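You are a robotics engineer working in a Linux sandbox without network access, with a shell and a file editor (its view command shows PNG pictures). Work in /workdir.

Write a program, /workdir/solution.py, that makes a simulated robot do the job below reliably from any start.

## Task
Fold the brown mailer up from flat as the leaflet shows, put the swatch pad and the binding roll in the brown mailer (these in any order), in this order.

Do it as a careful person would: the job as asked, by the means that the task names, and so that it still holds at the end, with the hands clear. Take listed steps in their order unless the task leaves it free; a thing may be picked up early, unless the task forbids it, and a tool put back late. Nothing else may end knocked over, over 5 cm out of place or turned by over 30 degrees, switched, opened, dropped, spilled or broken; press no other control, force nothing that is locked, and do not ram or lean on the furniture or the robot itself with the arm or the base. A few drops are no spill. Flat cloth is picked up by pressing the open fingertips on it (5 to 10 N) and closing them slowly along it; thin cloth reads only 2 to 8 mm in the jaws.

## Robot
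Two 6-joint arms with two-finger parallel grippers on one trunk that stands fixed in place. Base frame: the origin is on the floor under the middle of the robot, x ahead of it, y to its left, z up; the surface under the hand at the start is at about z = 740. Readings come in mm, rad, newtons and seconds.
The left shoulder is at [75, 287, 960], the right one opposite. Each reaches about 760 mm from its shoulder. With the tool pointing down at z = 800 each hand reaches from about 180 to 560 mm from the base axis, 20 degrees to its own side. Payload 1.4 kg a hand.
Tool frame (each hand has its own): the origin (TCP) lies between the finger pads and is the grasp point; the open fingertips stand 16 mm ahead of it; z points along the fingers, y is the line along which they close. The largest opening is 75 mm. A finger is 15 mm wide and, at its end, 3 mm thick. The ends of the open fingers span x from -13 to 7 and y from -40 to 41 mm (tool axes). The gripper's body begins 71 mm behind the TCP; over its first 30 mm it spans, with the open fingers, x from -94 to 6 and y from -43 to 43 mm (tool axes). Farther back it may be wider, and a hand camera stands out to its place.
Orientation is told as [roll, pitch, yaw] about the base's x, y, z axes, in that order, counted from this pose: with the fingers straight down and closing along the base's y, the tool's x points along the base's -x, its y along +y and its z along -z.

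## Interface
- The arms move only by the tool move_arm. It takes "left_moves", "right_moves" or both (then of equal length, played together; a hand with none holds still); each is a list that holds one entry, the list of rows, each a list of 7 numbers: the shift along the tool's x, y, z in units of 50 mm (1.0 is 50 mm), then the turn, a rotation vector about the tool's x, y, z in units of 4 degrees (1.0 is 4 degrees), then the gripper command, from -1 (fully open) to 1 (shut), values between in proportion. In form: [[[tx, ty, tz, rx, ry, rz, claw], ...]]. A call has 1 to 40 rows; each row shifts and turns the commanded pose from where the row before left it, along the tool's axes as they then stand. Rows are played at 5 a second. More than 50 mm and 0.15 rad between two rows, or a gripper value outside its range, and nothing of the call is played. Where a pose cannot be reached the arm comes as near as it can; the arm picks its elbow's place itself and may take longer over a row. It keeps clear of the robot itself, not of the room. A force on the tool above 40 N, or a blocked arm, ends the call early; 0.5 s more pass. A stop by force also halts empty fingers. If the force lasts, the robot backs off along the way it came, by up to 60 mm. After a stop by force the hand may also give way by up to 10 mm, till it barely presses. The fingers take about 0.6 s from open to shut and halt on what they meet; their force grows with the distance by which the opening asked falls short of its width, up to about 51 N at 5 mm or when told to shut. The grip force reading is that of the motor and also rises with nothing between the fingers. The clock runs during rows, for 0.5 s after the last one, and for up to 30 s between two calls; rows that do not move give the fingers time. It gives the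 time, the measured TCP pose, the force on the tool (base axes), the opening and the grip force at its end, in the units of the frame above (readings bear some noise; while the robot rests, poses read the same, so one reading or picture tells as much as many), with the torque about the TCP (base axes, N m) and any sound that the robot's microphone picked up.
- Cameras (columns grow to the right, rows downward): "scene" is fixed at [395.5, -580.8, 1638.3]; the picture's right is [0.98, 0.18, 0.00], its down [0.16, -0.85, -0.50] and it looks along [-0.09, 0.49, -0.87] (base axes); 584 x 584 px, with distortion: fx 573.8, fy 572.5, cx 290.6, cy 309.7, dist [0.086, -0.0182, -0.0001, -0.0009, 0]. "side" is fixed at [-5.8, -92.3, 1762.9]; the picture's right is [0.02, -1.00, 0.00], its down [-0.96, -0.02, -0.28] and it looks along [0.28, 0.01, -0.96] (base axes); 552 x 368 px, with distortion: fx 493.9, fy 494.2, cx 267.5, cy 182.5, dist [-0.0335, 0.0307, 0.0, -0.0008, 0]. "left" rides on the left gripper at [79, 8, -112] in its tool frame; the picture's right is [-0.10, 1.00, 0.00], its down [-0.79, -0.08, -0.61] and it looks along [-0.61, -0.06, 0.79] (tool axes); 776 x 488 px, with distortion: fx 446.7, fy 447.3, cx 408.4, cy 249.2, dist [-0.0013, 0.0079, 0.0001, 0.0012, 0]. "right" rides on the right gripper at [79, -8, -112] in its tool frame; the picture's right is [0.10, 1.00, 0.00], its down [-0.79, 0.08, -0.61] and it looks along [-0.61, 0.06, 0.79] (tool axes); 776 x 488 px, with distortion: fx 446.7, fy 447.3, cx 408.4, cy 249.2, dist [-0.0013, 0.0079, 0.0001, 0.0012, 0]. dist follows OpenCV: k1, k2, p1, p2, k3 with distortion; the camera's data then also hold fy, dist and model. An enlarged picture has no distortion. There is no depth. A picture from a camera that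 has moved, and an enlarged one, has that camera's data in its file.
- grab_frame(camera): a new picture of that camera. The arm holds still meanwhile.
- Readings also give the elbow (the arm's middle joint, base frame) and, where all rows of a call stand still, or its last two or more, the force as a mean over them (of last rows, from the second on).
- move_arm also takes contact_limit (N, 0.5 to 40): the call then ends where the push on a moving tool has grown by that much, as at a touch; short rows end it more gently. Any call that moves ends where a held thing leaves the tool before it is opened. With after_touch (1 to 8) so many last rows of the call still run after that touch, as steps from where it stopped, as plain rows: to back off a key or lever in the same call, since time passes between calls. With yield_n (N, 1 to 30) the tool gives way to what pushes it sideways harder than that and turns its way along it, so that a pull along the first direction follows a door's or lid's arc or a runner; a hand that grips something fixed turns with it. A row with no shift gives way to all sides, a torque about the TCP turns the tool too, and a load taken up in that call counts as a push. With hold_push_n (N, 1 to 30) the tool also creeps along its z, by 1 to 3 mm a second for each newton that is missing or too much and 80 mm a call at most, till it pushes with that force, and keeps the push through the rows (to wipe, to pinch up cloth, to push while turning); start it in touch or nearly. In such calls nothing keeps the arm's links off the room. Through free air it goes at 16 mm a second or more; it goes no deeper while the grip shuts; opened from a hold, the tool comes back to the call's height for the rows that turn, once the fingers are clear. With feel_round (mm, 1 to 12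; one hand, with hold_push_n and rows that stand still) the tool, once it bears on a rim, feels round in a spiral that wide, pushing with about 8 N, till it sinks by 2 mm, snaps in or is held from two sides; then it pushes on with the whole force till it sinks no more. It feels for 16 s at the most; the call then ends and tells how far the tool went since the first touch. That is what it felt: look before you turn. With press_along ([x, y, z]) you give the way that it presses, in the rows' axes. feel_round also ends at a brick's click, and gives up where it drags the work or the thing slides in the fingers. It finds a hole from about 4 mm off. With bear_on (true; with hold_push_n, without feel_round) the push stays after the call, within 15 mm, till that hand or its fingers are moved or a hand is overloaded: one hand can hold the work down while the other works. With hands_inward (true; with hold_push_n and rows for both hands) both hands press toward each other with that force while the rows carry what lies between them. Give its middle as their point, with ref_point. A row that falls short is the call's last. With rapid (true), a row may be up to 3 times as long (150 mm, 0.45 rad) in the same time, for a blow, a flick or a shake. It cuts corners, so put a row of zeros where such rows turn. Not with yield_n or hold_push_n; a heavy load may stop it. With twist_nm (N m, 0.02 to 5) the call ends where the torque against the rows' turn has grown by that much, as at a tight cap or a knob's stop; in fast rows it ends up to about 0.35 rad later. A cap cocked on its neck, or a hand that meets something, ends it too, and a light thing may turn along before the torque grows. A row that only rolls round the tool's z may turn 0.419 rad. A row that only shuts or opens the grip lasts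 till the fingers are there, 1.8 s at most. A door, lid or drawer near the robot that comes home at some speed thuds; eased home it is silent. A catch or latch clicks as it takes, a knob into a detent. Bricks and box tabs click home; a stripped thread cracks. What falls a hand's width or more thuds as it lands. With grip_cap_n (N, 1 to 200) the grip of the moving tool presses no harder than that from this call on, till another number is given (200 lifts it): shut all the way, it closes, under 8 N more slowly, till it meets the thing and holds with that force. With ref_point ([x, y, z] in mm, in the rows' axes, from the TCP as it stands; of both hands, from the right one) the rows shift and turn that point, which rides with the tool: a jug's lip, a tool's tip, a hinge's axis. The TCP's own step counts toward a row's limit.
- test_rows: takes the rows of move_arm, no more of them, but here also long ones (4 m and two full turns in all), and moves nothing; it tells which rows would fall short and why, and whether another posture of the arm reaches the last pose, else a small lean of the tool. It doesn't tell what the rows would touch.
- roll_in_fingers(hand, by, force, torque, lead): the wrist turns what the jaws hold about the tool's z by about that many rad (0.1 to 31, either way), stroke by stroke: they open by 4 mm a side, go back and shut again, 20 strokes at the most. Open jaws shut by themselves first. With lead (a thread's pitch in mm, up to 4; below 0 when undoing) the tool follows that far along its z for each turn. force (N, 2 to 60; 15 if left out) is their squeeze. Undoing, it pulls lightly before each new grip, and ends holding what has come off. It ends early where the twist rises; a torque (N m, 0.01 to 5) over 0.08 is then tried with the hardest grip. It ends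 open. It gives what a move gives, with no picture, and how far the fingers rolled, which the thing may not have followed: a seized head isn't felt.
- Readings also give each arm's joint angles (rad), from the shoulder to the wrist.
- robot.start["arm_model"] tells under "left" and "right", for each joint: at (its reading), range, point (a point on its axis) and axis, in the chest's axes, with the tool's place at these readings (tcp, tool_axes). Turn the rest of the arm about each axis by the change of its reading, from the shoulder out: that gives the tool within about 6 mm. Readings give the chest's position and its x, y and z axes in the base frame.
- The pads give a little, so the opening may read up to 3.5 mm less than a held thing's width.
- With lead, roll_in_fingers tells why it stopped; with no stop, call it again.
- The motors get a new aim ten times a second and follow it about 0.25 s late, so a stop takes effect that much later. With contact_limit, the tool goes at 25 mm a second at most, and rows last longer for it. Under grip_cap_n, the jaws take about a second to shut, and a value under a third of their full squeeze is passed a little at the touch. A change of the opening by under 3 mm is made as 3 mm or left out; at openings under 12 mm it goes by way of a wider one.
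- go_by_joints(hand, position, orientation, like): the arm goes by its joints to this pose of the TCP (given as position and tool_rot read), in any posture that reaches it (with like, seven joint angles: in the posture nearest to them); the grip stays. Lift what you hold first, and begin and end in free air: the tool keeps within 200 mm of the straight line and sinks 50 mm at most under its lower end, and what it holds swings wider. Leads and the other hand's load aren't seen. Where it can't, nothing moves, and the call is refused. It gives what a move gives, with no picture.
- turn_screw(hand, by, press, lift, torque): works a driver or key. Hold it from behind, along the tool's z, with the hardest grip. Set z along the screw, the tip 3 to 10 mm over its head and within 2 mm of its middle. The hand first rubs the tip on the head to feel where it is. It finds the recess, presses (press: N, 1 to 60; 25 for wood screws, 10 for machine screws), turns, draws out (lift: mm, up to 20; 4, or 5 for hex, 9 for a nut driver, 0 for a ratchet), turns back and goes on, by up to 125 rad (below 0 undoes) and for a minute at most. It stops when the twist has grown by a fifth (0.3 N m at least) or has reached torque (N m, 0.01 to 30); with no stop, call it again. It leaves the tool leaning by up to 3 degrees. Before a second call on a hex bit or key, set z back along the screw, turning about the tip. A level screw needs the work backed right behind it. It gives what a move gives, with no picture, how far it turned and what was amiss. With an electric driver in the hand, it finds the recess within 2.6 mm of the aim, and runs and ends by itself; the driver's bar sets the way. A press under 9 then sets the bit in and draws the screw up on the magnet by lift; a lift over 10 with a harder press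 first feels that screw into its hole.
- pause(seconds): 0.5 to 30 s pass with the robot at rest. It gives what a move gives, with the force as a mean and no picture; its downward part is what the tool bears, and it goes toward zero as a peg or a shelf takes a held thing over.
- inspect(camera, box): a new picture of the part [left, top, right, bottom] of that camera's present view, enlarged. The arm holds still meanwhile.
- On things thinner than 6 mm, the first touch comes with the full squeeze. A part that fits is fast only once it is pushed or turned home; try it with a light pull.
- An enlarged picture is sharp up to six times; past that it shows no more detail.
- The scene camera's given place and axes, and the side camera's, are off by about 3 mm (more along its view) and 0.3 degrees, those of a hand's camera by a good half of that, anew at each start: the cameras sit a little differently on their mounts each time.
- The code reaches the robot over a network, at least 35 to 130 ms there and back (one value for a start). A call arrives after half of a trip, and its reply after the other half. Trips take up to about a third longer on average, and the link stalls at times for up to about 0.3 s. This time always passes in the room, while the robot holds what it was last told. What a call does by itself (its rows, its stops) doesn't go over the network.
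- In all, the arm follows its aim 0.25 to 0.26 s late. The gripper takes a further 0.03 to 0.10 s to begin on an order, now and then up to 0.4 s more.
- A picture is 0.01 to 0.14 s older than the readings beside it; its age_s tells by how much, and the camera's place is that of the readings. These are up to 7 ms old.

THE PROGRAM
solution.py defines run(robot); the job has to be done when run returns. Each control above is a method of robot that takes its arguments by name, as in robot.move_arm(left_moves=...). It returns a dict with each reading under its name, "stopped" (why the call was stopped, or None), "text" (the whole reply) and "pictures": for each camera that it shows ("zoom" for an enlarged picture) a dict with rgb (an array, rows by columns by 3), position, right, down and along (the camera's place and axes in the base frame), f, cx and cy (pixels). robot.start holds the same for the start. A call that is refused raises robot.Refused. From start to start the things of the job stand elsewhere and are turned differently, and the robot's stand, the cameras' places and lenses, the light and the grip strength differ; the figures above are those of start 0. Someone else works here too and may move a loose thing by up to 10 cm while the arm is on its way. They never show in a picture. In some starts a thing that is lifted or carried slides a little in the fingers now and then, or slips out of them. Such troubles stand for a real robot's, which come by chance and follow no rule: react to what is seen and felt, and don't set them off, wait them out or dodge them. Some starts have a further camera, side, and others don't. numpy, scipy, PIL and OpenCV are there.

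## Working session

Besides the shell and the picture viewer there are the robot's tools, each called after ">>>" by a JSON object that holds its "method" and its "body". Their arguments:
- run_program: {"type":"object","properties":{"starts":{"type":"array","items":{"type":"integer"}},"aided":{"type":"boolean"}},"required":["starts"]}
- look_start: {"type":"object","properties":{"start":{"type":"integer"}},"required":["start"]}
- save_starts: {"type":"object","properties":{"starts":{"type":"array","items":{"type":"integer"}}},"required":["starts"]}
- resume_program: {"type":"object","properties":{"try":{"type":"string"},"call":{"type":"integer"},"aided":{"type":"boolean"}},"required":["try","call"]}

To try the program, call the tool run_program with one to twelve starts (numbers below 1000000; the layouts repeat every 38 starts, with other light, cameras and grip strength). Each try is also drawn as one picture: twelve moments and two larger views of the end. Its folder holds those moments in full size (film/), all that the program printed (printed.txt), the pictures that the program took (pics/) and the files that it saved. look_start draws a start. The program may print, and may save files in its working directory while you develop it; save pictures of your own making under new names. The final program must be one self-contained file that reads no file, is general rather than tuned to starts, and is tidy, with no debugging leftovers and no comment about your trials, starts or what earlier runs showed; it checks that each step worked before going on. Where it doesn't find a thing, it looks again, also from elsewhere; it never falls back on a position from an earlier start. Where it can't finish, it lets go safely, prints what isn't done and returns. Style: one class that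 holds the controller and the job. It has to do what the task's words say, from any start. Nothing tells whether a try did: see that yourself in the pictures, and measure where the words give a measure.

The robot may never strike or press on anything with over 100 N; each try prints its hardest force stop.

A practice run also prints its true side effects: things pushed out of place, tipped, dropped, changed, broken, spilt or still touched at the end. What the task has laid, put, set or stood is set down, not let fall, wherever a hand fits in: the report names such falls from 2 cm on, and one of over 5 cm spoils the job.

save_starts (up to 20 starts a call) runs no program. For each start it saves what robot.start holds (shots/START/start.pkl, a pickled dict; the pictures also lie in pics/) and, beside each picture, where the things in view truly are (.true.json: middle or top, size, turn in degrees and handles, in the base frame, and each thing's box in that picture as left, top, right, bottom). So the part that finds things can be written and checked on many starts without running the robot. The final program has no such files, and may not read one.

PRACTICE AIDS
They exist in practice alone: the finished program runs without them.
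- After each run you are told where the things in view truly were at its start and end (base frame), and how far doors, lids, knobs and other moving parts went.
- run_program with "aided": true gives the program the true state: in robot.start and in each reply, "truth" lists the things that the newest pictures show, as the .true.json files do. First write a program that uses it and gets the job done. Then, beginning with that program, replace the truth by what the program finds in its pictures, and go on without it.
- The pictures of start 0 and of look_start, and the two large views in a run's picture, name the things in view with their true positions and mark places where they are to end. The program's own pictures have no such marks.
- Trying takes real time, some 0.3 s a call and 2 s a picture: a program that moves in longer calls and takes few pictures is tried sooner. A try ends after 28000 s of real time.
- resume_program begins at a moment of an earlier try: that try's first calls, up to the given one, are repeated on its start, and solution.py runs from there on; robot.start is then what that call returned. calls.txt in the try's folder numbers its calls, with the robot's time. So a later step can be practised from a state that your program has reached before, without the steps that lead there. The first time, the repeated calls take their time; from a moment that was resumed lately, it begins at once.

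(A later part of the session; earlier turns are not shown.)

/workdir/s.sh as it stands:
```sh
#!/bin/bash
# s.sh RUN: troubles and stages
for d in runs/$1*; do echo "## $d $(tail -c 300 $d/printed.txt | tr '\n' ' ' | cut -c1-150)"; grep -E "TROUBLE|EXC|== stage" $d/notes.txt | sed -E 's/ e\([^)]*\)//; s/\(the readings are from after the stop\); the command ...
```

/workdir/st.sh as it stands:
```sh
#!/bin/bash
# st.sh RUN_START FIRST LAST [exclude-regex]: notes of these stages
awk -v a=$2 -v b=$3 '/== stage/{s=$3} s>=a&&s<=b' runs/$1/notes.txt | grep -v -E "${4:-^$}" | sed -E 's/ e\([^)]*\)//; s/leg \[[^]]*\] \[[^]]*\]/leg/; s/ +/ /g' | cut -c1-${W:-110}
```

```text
truly, parts that move: brown mailer left inner wall turns from 90 (shut) to 0 (open) degrees: 0 at the start, -0.1 to 110.8 on the way, 86.8 at the end; brown mailer left front ear turns from 90 (shut) to 0 (open) degrees: -0 at the start, -22.1 to 158 on the way, 89.6 at the end; brown mailer left wall top turns from 90 (shut) to 0 (open) degrees: 0 at the start, 0 to 98.9 on the way, 92.5 at the end; brown mailer left outer wall turns from 90 (shut) to 0 (open) degrees: 0 at the start, 0 to 91.1 on the way, 89.5 at the end; brown mailer left back ear turns from 90 (shut) to 0 (open) degrees: 0 at the start, -53.3 to 154.7 on the way, 89.6 at the end; brown mailer front wall turns from 90 (shut) to 0 (open) degrees: 0 at the start, 0 to 144.2 on the way, 89.4 at the end; brown mailer right inner wall turns from 90 (shut) to 0 (open) degrees: 0 at the start, -0.1 to 111.4 on the way, 86.6 at the end; brown mailer right front ear turns from 90 (shut) to 0 (open) degrees: -0 at the start, -22.1 to 155.9 on the way, 89.6 at the end

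start 8: the program ran to its end; ended at 1646 s after 991 calls; force stops 0; side effects: none; picture: runs/134_start8/film.png
truly, at the start (base frame, mm): brown mailer middle [382.0, 163.0, 741.0], turned -110.0 degrees; swatch pad middle [409.0, -99.0, 752.0], turned -134.0 degrees; brown mailer inside top [386.0, 161.0, 743.0], turned -110.0 degrees; binding roll middle [238.0, -174.0, 756.0], turned 121.0 degrees; brown mailer front wall middle [295.0, 195.0, 741.0], turned to 0.0 degrees (shut 90.0, open 0.0); brown mailer right inner wall middle [314.0, -22.0, 741.0], turned to 0.0 degrees (shut 90.0, open 0.0); brown mailer right wall top middle [325.0, 8.0, 741.0], turned to 0.0 degrees (shut 90.0, open 0.0); brown mailer left front ear middle [340.0, 315.0, 741.0], turned to -0.0 degrees (shut 90.0, open 0.0); brown mailer right outer wall middle [336.0, 38.0, 741.0], turned to 0.0 degrees (shut 90.0, open 0.0); brown mailer left outer wall middle [428.0, 287.0, 741.0], turned to 0.0 degrees (shut 90.0, open 0.0); brown mailer right back ear middle [424.0, 10.0, 741.0], turned to 0.0 degrees (shut 90.0, open 0.0); brown mailer left wall top middle [439.0, 317.0, 741.0], turned to -0.0 degrees (shut 90.0, open 0.0); brown mailer back wall middle [469.0, 130.0, 741.0], turned to -0.0 degrees (shut 90.0, open 0.0); brown mailer right front ear middle [251.0, 74.0, 741.0], turned to -0.0 degrees (shut 90.0, open 0.0); brown mailer left inner wall middle [450.0, 347.0, 741.0], turned to 0.0 degrees (shut 90.0, open 0.0); brown mailer left back ear middle [512.0, 251.0, 741.0], turned to 0.0 degrees (shut 90.0, open 0.0)
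truly, at the end (base frame, mm): brown mailer middle [381.0, 115.0, 741.0], turned -80.0 degrees; swatch pad middle [394.0, 91.0, 755.0], turned 9.0 degrees; brown mailer inside top [385.0, 116.0, 743.0], turned -80.0 degrees; binding roll middle [363.0, 166.0, 759.0], turned 115.0 degrees; brown mailer right lid wing middle [465.0, 14.0, 864.0], turned to 0.1 degrees (shut 90.0, open 0.0); brown mailer right wall top middle [398.0, 16.0, 800.0], turned to 90.2 degrees (shut 90.0, open 0.0); brown mailer right outer wall middle [398.0, 13.0, 771.0], turned to 89.5 degrees (shut 90.0, open 0.0); brown mailer right front ear middle [362.0, 10.0, 770.0], turned to 89.6 degrees (shut 90.0, open 0.0); brown mailer right inner wall middle [397.0, 20.0, 771.0], turned to 89.1 degrees (shut 90.0, open 0.0); brown mailer right back ear middle [433.0, 22.0, 770.0], turned to 89.6 degrees (shut 90.0, open 0.0); brown mailer tuck flap middle [449.0, 127.0, 950.0], turned to -0.5 degrees (shut 90.0, open 0.0); brown mailer lid middle [446.0, 126.0, 862.0], turned to -0.8 degrees (shut 90.0, open 0.0); brown mailer front wall middle [317.0, 104.0, 770.0], turned to 89.1 degrees (shut 90.0, open 0.0); brown mailer left lid wing middle [426.0, 238.0, 864.0], turned to 3.5 degrees (shut 90.0, open 0.0); brown mailer back wall middle [444.0, 126.0, 771.0], turned to 89.4 degrees (shut 90.0, open 0.0); brown mailer left wall top middle [364.0, 214.0, 799.0], turned to 92.1 degrees (shut 90.0, open 0.0)
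truly, parts that move: brown mailer front wall turns from 90 (shut) to 0 (open) degrees: 0 at the start, -0.3 to 146.7 on the way, 89.1 at the end; brown mailer right inner wall turns from 90 (shut) to 0 (open) degrees: 0 at the start, -1.9 to 110 on the way, 89.1 at the end; brown mailer right wall top turns from 90 (shut) to 0 (open) degrees: 0 at the start, 0 to 99.7 on the way, 90.2 at the end; brown mailer left front ear turns from 90 (shut) to 0 (open) degrees: -0 at the start, -27.9 to 156 on the way, 89.6 at the end; brown mailer right outer wall turns from 90 (shut) to 0 (open) degrees: 0 at the start, 0 to 90.6 on the way, 89.5 at the end; brown mailer left outer wall turns from 90 (shut) to 0 (open) degrees: 0 at the start, 0 to 91.3 on the way, 89.5 at the end; brown mailer right back ear turns from 90 (shut) to 0 (open) degrees: 0 at the start, -34.7 to 151.8 on the way, 89.6 at the end; brown mailer left wall top turns from 90 (shut) to 0 (open) degrees: -0 at the start, -0.2 to 98.7 on the way, 92.1 at the end

start 10: the program ran to its end; ended at 1512 s after 906 calls; force stops 1, the hardest at 40 N; side effects: none; picture: runs/134_start10/film.png
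truly, at the start (base frame, mm): brown mailer middle [393.0, 134.0, 741.0], turned -96.0 degrees; swatch pad middle [577.0, -110.0, 752.0], turned -12.0 degrees; brown mailer inside top [397.0, 133.0, 743.0], turned -96.0 degrees; binding roll middle [474.0, -136.0, 756.0], turned 145.0 degrees; brown mailer left outer wall middle [407.0, 265.0, 741.0], turned to 0.0 degrees (shut 90.0, open 0.0); brown mailer left front ear middle [316.0, 271.0, 741.0], turned to -0.0 degrees (shut 90.0, open 0.0); brown mailer front wall middle [301.0, 144.0, 741.0], turned to 0.0 degrees (shut 90.0, open 0.0); brown mailer left wall top middle [411.0, 298.0, 741.0], turned to 0.0 degrees (shut 90.0, open 0.0); brown mailer left inner wall middle [414.0, 329.0, 741.0], turned to 0.0 degrees (shut 90.0, open 0.0); brown mailer left back ear middle [498.0, 251.0, 741.0], turned to 0.0 degrees (shut 90.0, open 0.0); brown mailer back wall middle [485.0, 123.0, 741.0], turned to -0.0 degrees (shut 90.0, open 0.0); brown mailer right outer wall middle [378.0, 2.0, 741.0], turned to 0.0 degrees (shut 90.0, open 0.0); brown mailer right front ear middle [287.0, 16.0, 741.0], turned to -0.0 degrees (shut 90.0, open 0.0); brown mailer left lid wing middle [590.0, 226.0, 741.0], turned to 0.0 degrees (shut 90.0, open 0.0); brown mailer lid middle [576.0, 113.0, 741.0], turned to -0.0 degrees (shut 90.0, open 0.0); brown mailer right back ear middle [470.0, -4.0, 741.0], turned to 0.0 degrees (shut 90.0, open 0.0)
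truly, at the end (base frame, mm): brown mailer middle [430.0, 141.0, 741.0], turned -86.0 degrees; swatch pad middle [430.0, 109.0, 755.0], turned 4.0 degrees; brown mailer inside top [434.0, 141.0, 743.0], turned -86.0 degrees; binding roll middle [425.0, 182.0, 759.0], turned -97.0 degrees; brown mailer right lid wing middle [502.0, 32.0, 864.0], turned to 0.0 degrees (shut 90.0, open 0.0); brown mailer right wall top middle [437.0, 41.0, 799.0], turned to 92.8 degrees (shut 90.0, open 0.0); brown mailer right outer wall middle [437.0, 37.0, 771.0], turned to 89.5 degrees (shut 90.0, open 0.0); brown mailer right front ear middle [401.0, 38.0, 770.0], turned to 89.6 degrees (shut 90.0, open 0.0); brown mailer right inner wall middle [437.0, 44.0, 771.0], turned to 86.5 degrees (shut 90.0, open 0.0); brown mailer right back ear middle [472.0, 43.0, 770.0], turned to 89.6 degrees (shut 90.0, open 0.0); brown mailer tuck flap middle [495.0, 145.0, 950.0], turned to 0.5 degrees (shut 90.0, open 0.0); brown mailer lid middle [495.0, 145.0, 862.0], turned to 0.2 degrees (shut 90.0, open 0.0); brown mailer front wall middle [366.0, 136.0, 770.0], turned to 89.4 degrees (shut 90.0, open 0.0); brown mailer left lid wing middle [486.0, 258.0, 864.0], turned to 2.0 degrees (shut 90.0, open 0.0); brown mailer back wall middle [494.0, 145.0, 771.0], turned to 89.5 degrees (shut 90.0, open 0.0); brown mailer left wall top middle [423.0, 241.0, 800.0], turned to 89.3 degrees (shut 90.0, open 0.0)
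truly, parts that move: brown mailer left outer wall turns from 90 (shut) to 0 (open) degrees: 0 at the start, 0 to 90.7 on the way, 89.5 at the end; brown mailer left front ear turns from 90 (shut) to 0 (open) degrees: -0 at the start, -44.7 to 154.9 on the way, 89.6 at the end; brown mailer front wall turns from 90 (shut) to 0 (open) degrees: 0 at the start, 0 to 150.8 on the way, 89.4 at the end; brown mailer left wall top turns from 90 (shut) to 0 (open) degrees: 0 at the start, 0 to 99.2 on the way, 89.3 at the end; brown mailer left inner wall turns from 90 (shut) to 0 (open) degrees: 0 at the start, -0.1 to 110.7 on the way, 90 at the end; brown mailer left back ear turns from 90 (shut) to 0 (open) degrees: 0 at the start, -29.7 to 157.2 on the way, 89.6 at the end; brown mailer back wall turns from 90 (shut) to 0 (open) degrees: -0 at the start, -0.2 to 147.3 on the way, 89.5 at the end; brown mailer right outer wall turns from 90 (shut) to 0 (open) degrees: 0 at the start, 0 to 90.5 on the way, 89.5 at the end

start 12: the program ran to its end; ended at 1151 s after 677 calls; force stops 0; side effects: none; picture: runs/134_start12/film.png
truly, at the start (base frame, mm): brown mailer middle [407.0, 208.0, 741.0], turned -99.0 degrees; swatch pad middle [334.0, -90.0, 752.0], turned -18.0 degrees; brown mailer inside top [411.0, 207.0, 743.0], turned -99.0 degrees; binding roll middle [503.0, -10.0, 756.0], turned -69.0 degrees; brown mailer front wall middle [315.0, 221.0, 741.0], turned to 0.0 degrees (shut 90.0, open 0.0); tray middle [389.0, -285.0, 767.0], turned -90.0 degrees; brown mailer left front ear middle [335.0, 348.0, 741.0], turned to -0.0 degrees (shut 90.0, open 0.0); brown mailer right front ear middle [297.0, 94.0, 741.0], turned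 to -0.0 degrees (shut 90.0, open 0.0); brown mailer left outer wall middle [426.0, 339.0, 741.0], turned to 0.0 degrees (shut 90.0, open 0.0); brown mailer right outer wall middle [387.0, 77.0, 741.0], turned to 0.0 degrees (shut 90.0, open 0.0); brown mailer left wall top middle [431.0, 371.0, 741.0], turned to 0.0 degrees (shut 90.0, open 0.0); brown mailer back wall middle [499.0, 194.0, 741.0], turned to -0.0 degrees (shut 90.0, open 0.0); cloth middle [380.0, -629.0, 741.0], its own corners [[245.0, -442.0, 741.0], [246.0, -802.0, 742.0], [506.0, -811.0, 741.0], [505.0, -451.0, 741.0]], 100% lying open; green tag middle [555.0, -470.0, 780.0], turned -90.0 degrees; brown mailer right wall top middle [382.0, 45.0, 741.0], turned to 0.0 degrees (shut 90.0, open 0.0); brown mailer left inner wall middle [436.0, 402.0, 741.0], turned to 0.0 degrees (shut 90.0, open 0.0)
truly, at the end (base frame, mm): brown mailer middle [442.0, 138.0, 741.0], turned -79.0 degrees; swatch pad middle [450.0, 105.0, 755.0], turned 11.0 degrees; brown mailer inside top [445.0, 139.0, 743.0], turned -79.0 degrees; binding roll middle [432.0, 178.0, 759.0], turned 14.0 degrees; brown mailer right lid wing middle [526.0, 39.0, 864.0], turned to 0.0 degrees (shut 90.0, open 0.0); brown mailer right wall top middle [460.0, 40.0, 800.0], turned to 80.9 degrees (shut 90.0, open 0.0); brown mailer right outer wall middle [461.0, 36.0, 771.0], turned to 89.6 degrees (shut 90.0, open 0.0); brown mailer right front ear middle [425.0, 33.0, 770.0], turned to 89.6 degrees (shut 90.0, open 0.0); brown mailer right inner wall middle [459.0, 43.0, 772.0], turned to 98.3 degrees (shut 90.0, open 0.0); brown mailer right back ear middle [495.0, 46.0, 769.0], turned to 89.6 degrees (shut 90.0, open 0.0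); brown mailer lid middle [505.0, 150.0, 862.0], turned to -0.0 degrees (shut 90.0, open 0.0); brown mailer tuck flap middle [506.0, 150.0, 950.0], turned to -0.2 degrees (shut 90.0, open 0.0); brown mailer front wall middle [378.0, 126.0, 770.0], turned to 89.3 degrees (shut 90.0, open 0.0); brown mailer back wall middle [505.0, 150.0, 771.0], turned to 89.6 degrees (shut 90.0, open 0.0); brown mailer left lid wing middle [483.0, 261.0, 864.0], turned to 4.3 degrees (shut 90.0, open 0.0); brown mailer left wall top middle [423.0, 236.0, 800.0], turned to 90.2 degrees (shut 90.0, open 0.0)
truly, parts that move: brown mailer front wall turns from 90 (shut) to 0 (open) degrees: 0 at the start, 0 to 145.1 on the way, 89.3 at the end; brown mailer left front ear turns from 90 (shut) to 0 (open) degrees: -0 at the start, -24.6 to 156.2 on the way, 89.6 at the end; brown mailer right front ear turns from 90 (shut) to 0 (open) degrees: -0 at the start, -24.6 to 152.1 on the way, 89.6 at the end; brown mailer left outer wall turns from 90 (shut) to 0 (open) degrees: 0 at the start, 0 to 91 on the way, 89.5 at the end; brown mailer right outer wall turns from 90 (shut) to 0 (open) degrees: 0 at the start, 0 to 90.5 on the way, 89.6 at the end; brown mailer left wall top turns from 90 (shut) to 0 (open) degrees: 0 at the start, 0 to 98.7 on the way, 90.2 at the end; brown mailer back wall turns from 90 (shut) to 0 (open) degrees: -0 at the start, -0.1 to 150.5 on the way, 89.6 at the end; brown mailer right wall top turns from 90 (shut) to 0 (open) degrees: 0 at the start, 0 to 99.6 on the way, 80.9 at the end

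start 14: the program ran to its end; ended at 1237 s after 720 calls; force stops 1, the hardest at 41 N; side effects: none; picture: runs/134_start14/film.png
truly, at the start (base frame, mm): brown mailer middle [280.0, 227.0, 741.0], turned -80.0 degrees; swatch pad middle [390.0, -61.0, 752.0], turned 25.0 degrees; brown mailer inside top [284.0, 227.0, 743.0], turned -80.0 degrees; binding roll middle [257.0, -72.0, 756.0], turned 16.0 degrees; brown mailer right inner wall middle [314.0, 33.0, 741.0], turned to 0.0 degrees (shut 90.0, open 0.0); brown mailer left back ear middle [348.0, 369.0, 741.0], turned to 0.0 degrees (shut 90.0, open 0.0); brown mailer right wall top middle [309.0, 64.0, 741.0], turned to 0.0 degrees (shut 90.0, open 0.0); brown mailer left outer wall middle [257.0, 357.0, 741.0], turned to -0.0 degrees (shut 90.0, open 0.0); brown mailer left wall top middle [252.0, 389.0, 741.0], turned to 0.0 degrees (shut 90.0, open 0.0); brown mailer right outer wall middle [303.0, 96.0, 741.0], turned to 0.0 degrees (shut 90.0, open 0.0); brown mailer right front ear middle [212.0, 84.0, 741.0], turned to -0.0 degrees (shut 90.0, open 0.0); brown mailer left inner wall middle [246.0, 420.0, 741.0], turned to 0.0 degrees (shut 90.0, open 0.0); brown mailer left lid wing middle [444.0, 371.0, 741.0], turned to 0.0 degrees (shut 90.0, open 0.0); brown mailer back wall middle [372.0, 243.0, 741.0], turned to -0.0 degrees (shut 90.0, open 0.0); brown mailer right back ear middle [393.0, 116.0, 741.0], turned to 0.0 degrees (shut 90.0, open 0.0); brown mailer left front ear middle [167.0, 337.0, 741.0], turned to -0.0 degrees (shut 90.0, open 0.0)
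truly, at the end (base frame, mm): brown mailer middle [328.0, -33.0, 741.0], turned 3.0 degrees; swatch pad middle [328.0, -159.0, 752.0], turned -13.0 degrees; brown mailer inside top [327.0, -29.0, 743.0], turned 3.0 degrees; binding roll middle [264.0, -58.0, 759.0], turned 32.0 degrees; brown mailer right wall top middle [428.0, -29.0, 800.0], turned to 89.0 degrees (shut 90.0, open 0.0); brown mailer right front ear middle [429.0, -65.0, 770.0], turned to 89.6 degrees (shut 90.0, open 0.0); brown mailer right lid wing middle [438.0, 38.0, 864.0], turned to 0.1 degrees (shut 90.0, open 0.0); brown mailer right inner wall middle [424.0, -29.0, 771.0], turned to 90.3 degrees (shut 90.0, open 0.0); brown mailer front wall middle [331.0, -98.0, 770.0], turned to 89.1 degrees (shut 90.0, open 0.0); brown mailer right outer wall middle [431.0, -29.0, 771.0], turned to 89.5 degrees (shut 90.0, open 0.0); brown mailer lid middle [324.0, 33.0, 862.0], turned to -1.5 degrees (shut 90.0, open 0.0); brown mailer tuck flap middle [324.0, 36.0, 950.0], turned to 0.0 degrees (shut 90.0, open 0.0); brown mailer right back ear middle [426.0, 7.0, 769.0], turned to 89.6 degrees (shut 90.0, open 0.0); brown mailer back wall middle [325.0, 31.0, 771.0], turned to 89.7 degrees (shut 90.0, open 0.0); brown mailer left wall top middle [227.0, -38.0, 799.0], turned to 92.6 degrees (shut 90.0, open 0.0); brown mailer left front ear middle [229.0, -74.0, 770.0], turned to 89.6 degrees (shut 90.0, open 0.0)
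truly, parts that move: brown mailer right inner wall turns from 90 (shut) to 0 (open) degrees: 0 at the start, -0.1 to 110.5 on the way, 90.3 at the end; brown mailer left back ear turns from 90 (shut) to 0 (open) degrees: 0 at the start, -50.5 to 152.6 on the way, 89.6 at the end; brown mailer right wall top turns from 90 (shut) to 0 (open) degrees: 0 at the start, 0 to 100.3 on the way, 89 at the end; brown mailer left outer wall turns from 90 (shut) to 0 (open) degrees: -0 at the start, -0.1 to 91.3 on the way, 89.5 at the end; brown mailer left wall top turns from 90 (shut) to 0 (open) degrees: 0 at the start, 0 to 98.6 on the way, 92.6 at the end; brown mailer right outer wall turns from 90 (shut) to 0 (open) degrees: 0 at the start, -0.1 to 90.6 on the way, 89.5 at the end; brown mailer right front ear turns from 90 (shut) to 0 (open) degrees: -0 at the start, -45.5 to 152 on the way, 89.6 at the end; brown mailer left inner wall turns from 90 (shut) to 0 (open) degrees: 0 at the start, 0 to 108.7 on the way, 86.7 at the end

start 16: the program ran to its end; ended at 1665 s after 982 calls; force stops 0; side effects: none; picture: runs/134_start16/film.png
truly, at the start (base frame, mm): brown mailer middle [325.0, 179.0, 741.0], turned -97.0 degrees; swatch pad middle [448.0, -40.0, 752.0], turned 0.0 degrees; brown mailer inside top [329.0, 178.0, 743.0], turned -97.0 degrees; binding roll middle [338.0, -111.0, 756.0], turned -30.0 degrees; brown mailer left outer wall middle [341.0, 310.0, 741.0], turned to 0.0 degrees (shut 90.0, open 0.0); brown mailer left front ear middle [250.0, 318.0, 741.0], turned to -0.0 degrees (shut 90.0, open 0.0); brown mailer front wall middle [233.0, 190.0, 741.0], turned to 0.0 degrees (shut 90.0, open 0.0); brown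 mailer left wall top middle [345.0, 343.0, 741.0], turned to 0.0 degrees (shut 90.0, open 0.0); brown mailer left inner wall middle [349.0, 374.0, 741.0], turned to 0.0 degrees (shut 90.0, open 0.0); brown mailer left back ear middle [432.0, 295.0, 741.0], turned to 0.0 degrees (shut 90.0, open 0.0); brown mailer back wall middle [418.0, 168.0, 741.0], turned to -0.0 degrees (shut 90.0, open 0.0); tray middle [389.0, -285.0, 767.0], turned -90.0 degrees; brown mailer right outer wall middle [309.0, 47.0, 741.0], turned to 0.0 degrees (shut 90.0, open 0.0); brown mailer right front ear middle [219.0, 63.0, 741.0], turned to -0.0 degrees (shut 90.0, open 0.0); cloth middle [380.0, -629.0, 741.0], its own corners [[245.0, -442.0, 741.0], [246.0, -802.0, 742.0], [506.0, -811.0, 741.0], [506.0, -451.0, 741.0]], 100% lying open; brown mailer left lid wing middle [524.0, 269.0, 741.0], turned to 0.0 degrees (shut 90.0, open 0.0)
truly, at the end (base frame, mm): brown mailer middle [422.0, 123.0, 741.0], turned -80.0 degrees; swatch pad middle [426.0, 90.0, 755.0], turned 10.0 degrees; brown mailer inside top [426.0, 124.0, 743.0], turned -80.0 degrees; binding roll middle [413.0, 162.0, 759.0], turned 57.0 degrees; brown mailer right lid wing middle [505.0, 22.0, 864.0], turned to 0.0 degrees (shut 90.0, open 0.0); brown mailer right wall top middle [439.0, 24.0, 799.0], turned to 92.6 degrees (shut 90.0, open 0.0); brown mailer right outer wall middle [440.0, 21.0, 771.0], turned to 89.5 degrees (shut 90.0, open 0.0); brown mailer right front ear middle [404.0, 19.0, 770.0], turned to 89.6 degrees (shut 90.0, open 0.0); brown mailer right inner wall middle [438.0, 28.0, 771.0], turned to 86.7 degrees (shut 90.0, open 0.0); brown mailer right back ear middle [474.0, 30.0, 769.0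], turned to 89.6 degrees (shut 90.0, open 0.0); brown mailer lid middle [486.0, 134.0, 862.0], turned to 0.0 degrees (shut 90.0, open 0.0); brown mailer tuck flap middle [487.0, 134.0, 950.0], turned to -0.0 degrees (shut 90.0, open 0.0); brown mailer front wall middle [359.0, 113.0, 770.0], turned to 89.2 degrees (shut 90.0, open 0.0); brown mailer back wall middle [486.0, 134.0, 771.0], turned to 89.7 degrees (shut 90.0, open 0.0); brown mailer left lid wing middle [465.0, 245.0, 864.0], turned to 5.3 degrees (shut 90.0, open 0.0); brown mailer left wall top middle [406.0, 222.0, 799.0], turned to 91.0 degrees (shut 90.0, open 0.0)
truly, parts that move: brown mailer left outer wall turns from 90 (shut) to 0 (open) degrees: 0 at the start, 0 to 91.6 on the way, 89.5 at the end; brown mailer left front ear turns from 90 (shut) to 0 (open) degrees: -0 at the start, -27 to 160.8 on the way, 89.6 at the end; brown mailer front wall turns from 90 (shut) to 0 (open) degrees: 0 at the start, -0.4 to 145.9 on the way, 89.2 at the end; brown mailer left wall top turns from 90 (shut) to 0 (open) degrees: 0 at the start, 0 to 97.9 on the way, 91 at the end; brown mailer left inner wall turns from 90 (shut) to 0 (open) degrees: 0 at the start, -0.1 to 111 on the way, 88.3 at the end; brown mailer left back ear turns from 90 (shut) to 0 (open) degrees: 0 at the start, -53.3 to 151.7 on the way, 89.6 at the end; brown mailer back wall turns from 90 (shut) to 0 (open) degrees: -0 at the start, -0.2 to 153.1 on the way, 89.7 at the end; brown mailer right outer wall turns from 90 (shut) to 0 (open) degrees: 0 at the start, -0.1 to 90.6 on the way, 89.5 at the end

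start 21: the program ran to its end; ended at 1344 s after 765 calls; force stops 0; side effects: none; picture: runs/134_start21/film.png
truly, at the start (base frame, mm): brown mailer middle [375.0, 282.0, 741.0], turned -65.0 degrees; swatch pad middle [553.0, -21.0, 752.0], turned -98.0 degrees; brown mailer inside top [379.0, 283.0, 743.0], turned -65.0 degrees; binding roll middle [444.0, -37.0, 756.0], turned -51.0 degrees; brown mailer left outer wall middle [319.0, 402.0, 741.0], turned to 0.0 degrees (shut 90.0, open 0.0); brown mailer front wall middle [291.0, 242.0, 741.0], turned to 0.0 degrees (shut 90.0, open 0.0); brown mailer left front ear middle [237.0, 359.0, 741.0], turned to -0.0 degrees (shut 90.0, open 0.0); brown mailer back wall middle [459.0, 321.0, 741.0], turned to -0.0 degrees (shut 90.0, open 0.0); brown mailer left wall top middle [305.0, 431.0, 741.0], turned to 0.0 degrees (shut 90.0, open 0.0); brown mailer left back ear middle [404.0, 437.0, 741.0], turned to 0.0 degrees (shut 90.0, open 0.0); brown mailer left inner wall middle [292.0, 460.0, 741.0], turned to 0.0 degrees (shut 90.0, open 0.0); brown mailer right outer wall middle [431.0, 162.0, 741.0], turned to 0.0 degrees (shut 90.0, open 0.0); brown mailer right front ear middle [347.0, 126.0, 741.0], turned to -0.0 degrees (shut 90.0, open 0.0); tray middle [439.0, -235.0, 767.0], turned -90.0 degrees; brown mailer right back ear middle [513.0, 204.0, 741.0], turned to 0.0 degrees (shut 90.0, open 0.0); brown mailer lid middle [542.0, 360.0, 741.0], turned to -0.0 degrees (shut 90.0, open 0.0)
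truly, at the end (base frame, mm): brown mailer middle [442.0, 133.0, 741.0], turned -83.0 degrees; swatch pad middle [446.0, 101.0, 755.0], turned -173.0 degrees; brown mailer inside top [446.0, 133.0, 743.0], turned -83.0 degrees; binding roll middle [437.0, 177.0, 759.0], turned 18.0 degrees; brown mailer right lid wing middle [520.0, 29.0, 864.0], turned to -0.1 degrees (shut 90.0, open 0.0); brown mailer right wall top middle [455.0, 33.0, 799.0], turned to 92.6 degrees (shut 90.0, open 0.0); brown mailer right outer wall middle [455.0, 30.0, 771.0], turned to 89.5 degrees (shut 90.0, open 0.0); brown mailer right front ear middle [419.0, 29.0, 770.0], turned to 89.6 degrees (shut 90.0, open 0.0); brown mailer right inner wall middle [454.0, 37.0, 771.0], turned to 86.7 degrees (shut 90.0, open 0.0); brown mailer right back ear middle [490.0, 38.0, 769.0], turned to 89.6 degrees (shut 90.0, open 0.0); brown mailer lid middle [506.0, 141.0, 862.0], turned to -0.0 degrees (shut 90.0, open 0.0); brown mailer tuck flap middle [506.0, 141.0, 950.0], turned to 0.5 degrees (shut 90.0, open 0.0); brown mailer front wall middle [378.0, 125.0, 770.0], turned to 89.4 degrees (shut 90.0, open 0.0); tray middle [439.0, -235.0, 767.0], turned -90.0 degrees; brown mailer back wall middle [506.0, 141.0, 771.0], turned to 89.9 degrees (shut 90.0, open 0.0); brown mailer left lid wing middle [491.0, 254.0, 864.0], turned to 1.6 degrees (shut 90.0, open 0.0)
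truly, parts that move: brown mailer left outer wall turns from 90 (shut) to 0 (open) degrees: 0 at the start, 0 to 91.3 on the way, 89.5 at the end; brown mailer front wall turns from 90 (shut) to 0 (open) degrees: 0 at the start, 0 to 144.9 on the way, 89.4 at the end; brown mailer left front ear turns from 90 (shut) to 0 (open) degrees: -0 at the start, -24 to 158.1 on the way, 89.6 at the end; brown mailer back wall turns from 90 (shut) to 0 (open) degrees: -0 at the start, -0.1 to 153 on the way, 89.9 at the end; brown mailer left wall top turns from 90 (shut) to 0 (open) degrees: 0 at the start, 0 to 93.7 on the way, 91.4 at the end; brown mailer left back ear turns from 90 (shut) to 0 (open) degrees: 0 at the start, -52.9 to 155.2 on the way, 89.6 at the end; brown mailer left inner wall turns from 90 (shut) to 0 (open) degrees: 0 at the start, -0.1 to 111.6 on the way, 87.9 at the end; brown mailer right outer wall turns from 90 (shut) to 0 (open) degrees: 0 at the start, 0 to 90.5 on the way, 89.5 at the end

start 26: the program ran to its end; ended at 1271 s after 757 calls; force stops 0; side effects: none; picture: runs/134_start26/film.png
truly, at the start (base frame, mm): brown mailer middle [389.0, 250.0, 741.0], turned -102.0 degrees; swatch pad middle [423.0, -47.0, 752.0], turned -12.0 degrees; brown mailer inside top [392.0, 249.0, 743.0], turned -102.0 degrees; binding roll middle [305.0, -24.0, 756.0], turned -82.0 degrees; brown mailer front wall middle [298.0, 270.0, 741.0], turned to 0.0 degrees (shut 90.0, open 0.0); tray middle [339.0, -285.0, 767.0], turned -90.0 degrees; brown mailer left front ear middle [326.0, 395.0, 741.0], turned to -0.0 degrees (shut 90.0, open 0.0); brown mailer left outer wall middle [416.0, 380.0, 741.0], turned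 to 0.0 degrees (shut 90.0, open 0.0); brown mailer back wall middle [480.0, 231.0, 741.0], turned to -0.0 degrees (shut 90.0, open 0.0); brown mailer left wall top middle [423.0, 412.0, 741.0], turned to 0.0 degrees (shut 90.0, open 0.0); brown mailer right front ear middle [272.0, 144.0, 741.0], turned to -0.0 degrees (shut 90.0, open 0.0); brown mailer right outer wall middle [361.0, 121.0, 741.0], turned to 0.0 degrees (shut 90.0, open 0.0); brown mailer left back ear middle [505.0, 357.0, 741.0], turned to 0.0 degrees (shut 90.0, open 0.0); brown mailer left inner wall middle [430.0, 443.0, 741.0], turned to 0.0 degrees (shut 90.0, open 0.0); green tag middle [505.0, -470.0, 780.0], turned -90.0 degrees; brown mailer right wall top middle [354.0, 89.0, 741.0], turned to 0.0 degrees (shut 90.0, open 0.0)
truly, at the end (base frame, mm): brown mailer middle [450.0, 133.0, 741.0], turned -81.0 degrees; swatch pad middle [456.0, 101.0, 755.0], turned 8.0 degrees; brown mailer inside top [454.0, 134.0, 743.0], turned -81.0 degrees; binding roll middle [441.0, 178.0, 759.0], turned 2.0 degrees; brown mailer right lid wing middle [532.0, 32.0, 864.0], turned to 0.1 degrees (shut 90.0, open 0.0); brown mailer right wall top middle [466.0, 34.0, 800.0], turned to 89.8 degrees (shut 90.0, open 0.0); brown mailer right outer wall middle [467.0, 31.0, 771.0], turned to 89.5 degrees (shut 90.0, open 0.0); brown mailer right front ear middle [431.0, 29.0, 770.0], turned to 89.6 degrees (shut 90.0, open 0.0); brown mailer right inner wall middle [466.0, 38.0, 771.0], turned to 89.5 degrees (shut 90.0, open 0.0); brown mailer right back ear middle [501.0, 40.0, 769.0], turned to 89.6 degrees (shut 90.0, open 0.0); brown mailer lid middle [514.0, 144.0, 862.0], turned to 0.1 degrees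 (shut 90.0, open 0.0); brown mailer tuck flap middle [514.0, 144.0, 950.0], turned to 0.1 degrees (shut 90.0, open 0.0); brown mailer front wall middle [386.0, 123.0, 770.0], turned to 89.3 degrees (shut 90.0, open 0.0); leaflet middle [630.0, -201.0, 873.0], turned -95.0 degrees; brown mailer back wall middle [513.0, 144.0, 771.0], turned to 89.6 degrees (shut 90.0, open 0.0); brown mailer left lid wing middle [493.0, 255.0, 864.0], turned to 4.9 degrees (shut 90.0, open 0.0)
truly, parts that move: brown mailer front wall turns from 90 (shut) to 0 (open) degrees: 0 at the start, 0 to 144 on the way, 89.3 at the end; brown mailer left front ear turns from 90 (shut) to 0 (open) degrees: -0 at the start, -21.7 to 155.1 on the way, 89.6 at the end; brown mailer left outer wall turns from 90 (shut) to 0 (open) degrees: 0 at the start, 0 to 91 on the way, 89.5 at the end; brown mailer back wall turns from 90 (shut) to 0 (open) degrees: -0 at the start, -0.1 to 149.5 on the way, 89.6 at the end; brown mailer left wall top turns from 90 (shut) to 0 (open) degrees: 0 at the start, 0 to 99.2 on the way, 87.6 at the end; brown mailer right front ear turns from 90 (shut) to 0 (open) degrees: -0 at the start, -21.7 to 156 on the way, 89.6 at the end; brown mailer right outer wall turns from 90 (shut) to 0 (open) degrees: 0 at the start, -0.1 to 90.5 on the way, 89.5 at the end; brown mailer left back ear turns from 90 (shut) to 0 (open) degrees: 0 at the start, -39.5 to 155.7 on the way, 89.6 at the end
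```

```bash
cd /workdir; cp -r src src_134; ./s.sh 134; W=130 ./st.sh 134_start14 21 24 | head -70
```

```text
## runs/134_start10 
  s2 [149] front not folded
  s2 [186] front not folded
  s3 [312] back not folded
  s15 [1037]  (stopped in row 1 (right hand):  at 40 N ): l(26,85,44) g28/1 Lo=88 Lfe=90 Lt=92 Li=46 Lbe=89 back=85 lid=-2 Rbe=90 M[ 14 
  s16 [1151] the binding roll is not between the fingers: r(3,316,9) g0/14  M[ 7 -4 -8] 
  s19 [1272] right outer not folded
  last stage 25 at 1511.7
## runs/134_start12 
  last stage 25 at 1151.2
## runs/134_start14 
  s22 [1117]  (stopped in row 6 (right hand): the held thing left the tool; the commanded pose is now the measured one): r(-212,160,78) 
  s22 [1181]  (stopped in row 1 (right hand):  at 41 N ): r(-212,148,35) g51/21 front=89 M[-211   47   62] 
  s22 [1205] the mailer does not look as it should: r(-70,222,150) g75/0  M[-159  114   82] 
  s22 [1209] the mailer does not look as it should: l(-69,218,151) g50/0  M[-159  114   82] 
   ... x10
  s22 EXC Trouble the mailer does not look as it should ['persist:1885']
  last stage 22 at 1098.7
## runs/134_start16 
  s3 [277] back not folded
  s3 [355] back not folded
   ... x6
  last stage 25 at 1664.9
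## runs/134_start2 
  s6 [420]  (stopped in row 10 (right hand):  at 45 N ): r(-102,74,22) g75/0   
  last stage 25 at 1282.1
## runs/134_start21 
  s19 [1040] right outer not folded
  s21 [1200] the swatch pad is not between the fingers: r(109,243,12) g0/6   
  last stage 25 at 1344.4
## runs/134_start26 
  last stage 25 at 1271.5
## runs/134_start3 
  s6 [390]  (stopped in row 9 (right hand):  at 42 N ): r(-101,74,22) g75/0   
  s15 [949] the tabs of the left side do not click home: l(-69,219,148) g0/39   
  s20 [1210] the tabs of the right side do not click home: r(-69,217,150) g0/42   
  last stage 25 at 1370.5
## runs/134_start4 
  s2 [149] front not folded
  s23 [1273] the swatch pad is not where it was put: r(-27,30,101) g65/0   
  last stage 25 at 1327.0
## runs/134_start8 
  s3 [280] back not folded
  s3 [341] back not folded
   ... x4
  s14 [1165] left outer not folded
  s19 [1417] right outer not folded
  last stage 25 at 1646.2
== stage 21 at 1069.6
[1084] slid: l(16,34,13) F(0,5,13) g50/0 M[3 0 0] 
[1085] slid: l(16,36,13) F(1,5,10) g50/0 back=90 M[8 8 1] 
[1086] slid: l(17,37,13) F(-2,6,13) g50/0 M[12 15 1] 
[1087] slid: l(16,35,13) F(2,3,8) g50/1 M[11 13 1] 
[1088] slid: l(16,36,13) F(0,3,11) g50/1 M[11 13 1] 
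[1090] hold: l(19,33,15) F(-3,-2,18) g50/0 M[11 13 1] 
[1091] hold: l(20,32,16) F(-4,-1,24) g50/0 M[11 13 1] 
[1096] look71 n202 a0.97 : l(-75,210,148) F(1,0,-1) g50/0 
[1099] look72 n201 a0.99 : r(-74,218,150) F(-3,2,0) g0/44 
== stage 22 at 1098.7
[1099] plan 104 [36, (120, 0, 21), array([418.3, 168.7, 41.7])]: r(-74,218,150) F(-3,2,0) g0/44 
 saw73 roll [256 -75 0] 0.76 err[ 3 -2 0] z756
[1110] at: r(-213,162,11) F(-1,0,1) g75/0 
[1114] grip: r(-213,161,10) F(0,0,0) g52/22 
[1117] TROUBLE a move ended early (stopped in row 6 (right hand): the held thing left the tool; the commanded pose is now the meas
 saw74 roll [ 226 -108 0] 0.06 err[-28 -34 0] z756
 saw75 roll [254 -76 0] 0.50 err[ 0 -2 0] z756
 saw76 roll [260 -76 0] 0.53 err[ 6 -2 0] z756
 saw77 roll [254 -76 0] 0.68 err[ 0 -2 0] z756
[1136] true: r(-71,221,153) F(-1,0,-1) g75/0 
[1137] look78 n217 a0.99 : r(-70,220,151) F(-1,0,-1) g75/0 
[1139] look79 n201 a0.97 : l(-72,217,150) F(2,1,1) g50/0 
[1140] true: l(-71,312,173) F(2,0,0) g50/0 
[1142] look80 n215 a0.98 : r(-67,218,151) F(0,1,0) g75/0 
[1142] plan 106 [36, (120, 0, 21), array([416.8, 170.4, 41.9])]: r(-67,218,151) F(0,1,0) g75/0 
 saw81 roll [256 -74 0] 0.71 err[2 0 0] z756
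[1151] at: r(-213,158,11) F(0,0,1) g75/0 
[1154] grip: r(-213,158,10) F(-1,1,0) g52/22 
[1161] over: r(2,-44,94) F(-5,4,-1) g51/21 M[2 3 0] 
[1161] look82 n44 a0.82 : r(0,-44,94) F(-5,4,-1) g51/21 M[1 3 0] 
[1168] down 18: r(14,-54,31) F(-3,1,16) g51/21 M[12 10 0] 
[1181] TROUBLE a move ended early (stopped in row 1 (right hand): the force on the tool passed its limit at 41 N (the readings are
[1188] true: r(-97,278,127) F(-2,2,0) g75/0 M[-214 72 66] 
 saw83 roll [220 -76 0] 0.20 err[-23 -7 0] z759
 saw84 roll [244 -68 0] 0.38 err[1 1 0] z759
[1197] true: r(-22,182,128) F(-4,2,0) g75/0 M[-159 114 82] 
 saw85 roll [258 -60 0] 0.48 err[-2 -1 0] z759
 saw86 roll [256 -56 0] 0.59 err[-4 3 0] z759
 saw87 roll [262 -62 0] 0.74 err[ 2 -3 0] z759
[1205] TROUBLE the mailer does not look as it should: r(-70,222,150) F(1,-1,0) g75/0 M[-159 114 82] 
[1209] TROUBLE the mailer does not look as it should: l(-69,218,151) F(2,0,0) g50/0 M[-159 114 82] 
[1212] TROUBLE the mailer does not look as it should: r(-70,222,150) F(1,0,0) g75/0 M[-159 114 82] 
[1216] TROUBLE the mailer does not look as it should: l(-69,218,151) F(1,-1,1) g50/0 M[-159 114 82] 
[1219] TROUBLE the mailer does not look as it should: r(-70,222,150) F(0,0,0) g75/0 M[-159 114 82] 
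[1223] TROUBLE the mailer does not look as it should: l(-69,218,151) F(1,0,0) g50/0 M[-159 114 82] 
[1226] TROUBLE the mailer does not look as it should: r(-70,222,150) F(0,0,1) g75/0 M[-159 114 82] 
[1229] TROUBLE the mailer does not look as it should: l(-69,218,151) F(2,0,0) g50/0 M[-159 114 82] 
[1233] TROUBLE the mailer does not look as it should: r(-70,222,150) F(0,0,0) g75/0 M[-159 114 82] 
[1236] TROUBLE the mailer does not look as it should: l(-69,218,151) F(0,0,0) g50/0 M[-159 114 82] 
EXC Trouble the mailer does not look as it should ['persist:1885']
[1236] end: l(-69,218,151) F(0,0,0) g50/0 M[-159 114 82] 
[1236] end: r(-70,222,150) F(0,-1,1) g75/0 M[-159 114 82] 
```

```bash
cd /workdir && cat t98.py; ls runs/134_start14/film; awk '$0~/ 11(1[0-9]|5[4-9]|6[0-9]|7[0-9]|8[0-9])\./' runs/134_start14/calls.txt | cut -c1-150 | head -60; python3 t98.py 134_start14 81 82
```

```text
import sys,pickle,numpy as np,cv2
from off import *
L=pickle.load(open(f'runs/{sys.argv[1]}/log.pkl','rb'))
ims=[]
for i in map(int,sys.argv[2:]):
    ims.append(cv2.resize(L[i]['pic']['rgb'],None,fx=.7,fy=.7)); print(i,L[i]['view'][0],L[i]['pose'])
cv2.imwrite('v/a.png',np.hstack(ims)[...,::-1])
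00_0s.png
01_66s.png
02_113s.png
03_150s.png
04_213s.png
05_295s.png
06_423s.png
07_584s.png
08_805s.png
09_943s.png
10_1108s.png
11_1237s.png
619 1110.5 s move_arm
620 1113.7 s move_arm
621 1115.6 s move_arm
622 1116.8 s move_arm
623 1118.6 s move_arm
648 1155.7 s move_arm
649 1160.6 s move_arm
650 1160.7 s grab_frame
651 1162.6 s move_arm
652 1163.6 s move_arm
653 1164.4 s move_arm
654 1165.2 s move_arm
655 1166.0 s move_arm
656 1166.8 s move_arm
657 1167.7 s move_arm
658 1168.5 s move_arm
659 1169.7 s move_arm
660 1174.6 s move_arm
661 1176.2 s move_arm
662 1177.2 s move_arm
663 1178.0 s move_arm
664 1178.8 s move_arm
665 1179.8 s move_arm
666 1181.0 s move_arm
667 1182.7 s move_arm
668 1184.1 s move_arm
669 1185.6 s move_arm
670 1188.3 s move_arm
671 1189.1 s go_by_joints
672 1189.2 s grab_frame
81 [ 330.5 -185.7  941.1] [428.4 129.9  11.9]
82 [321.9  70.2 891.3] [428.4 129.9  11.9]
```

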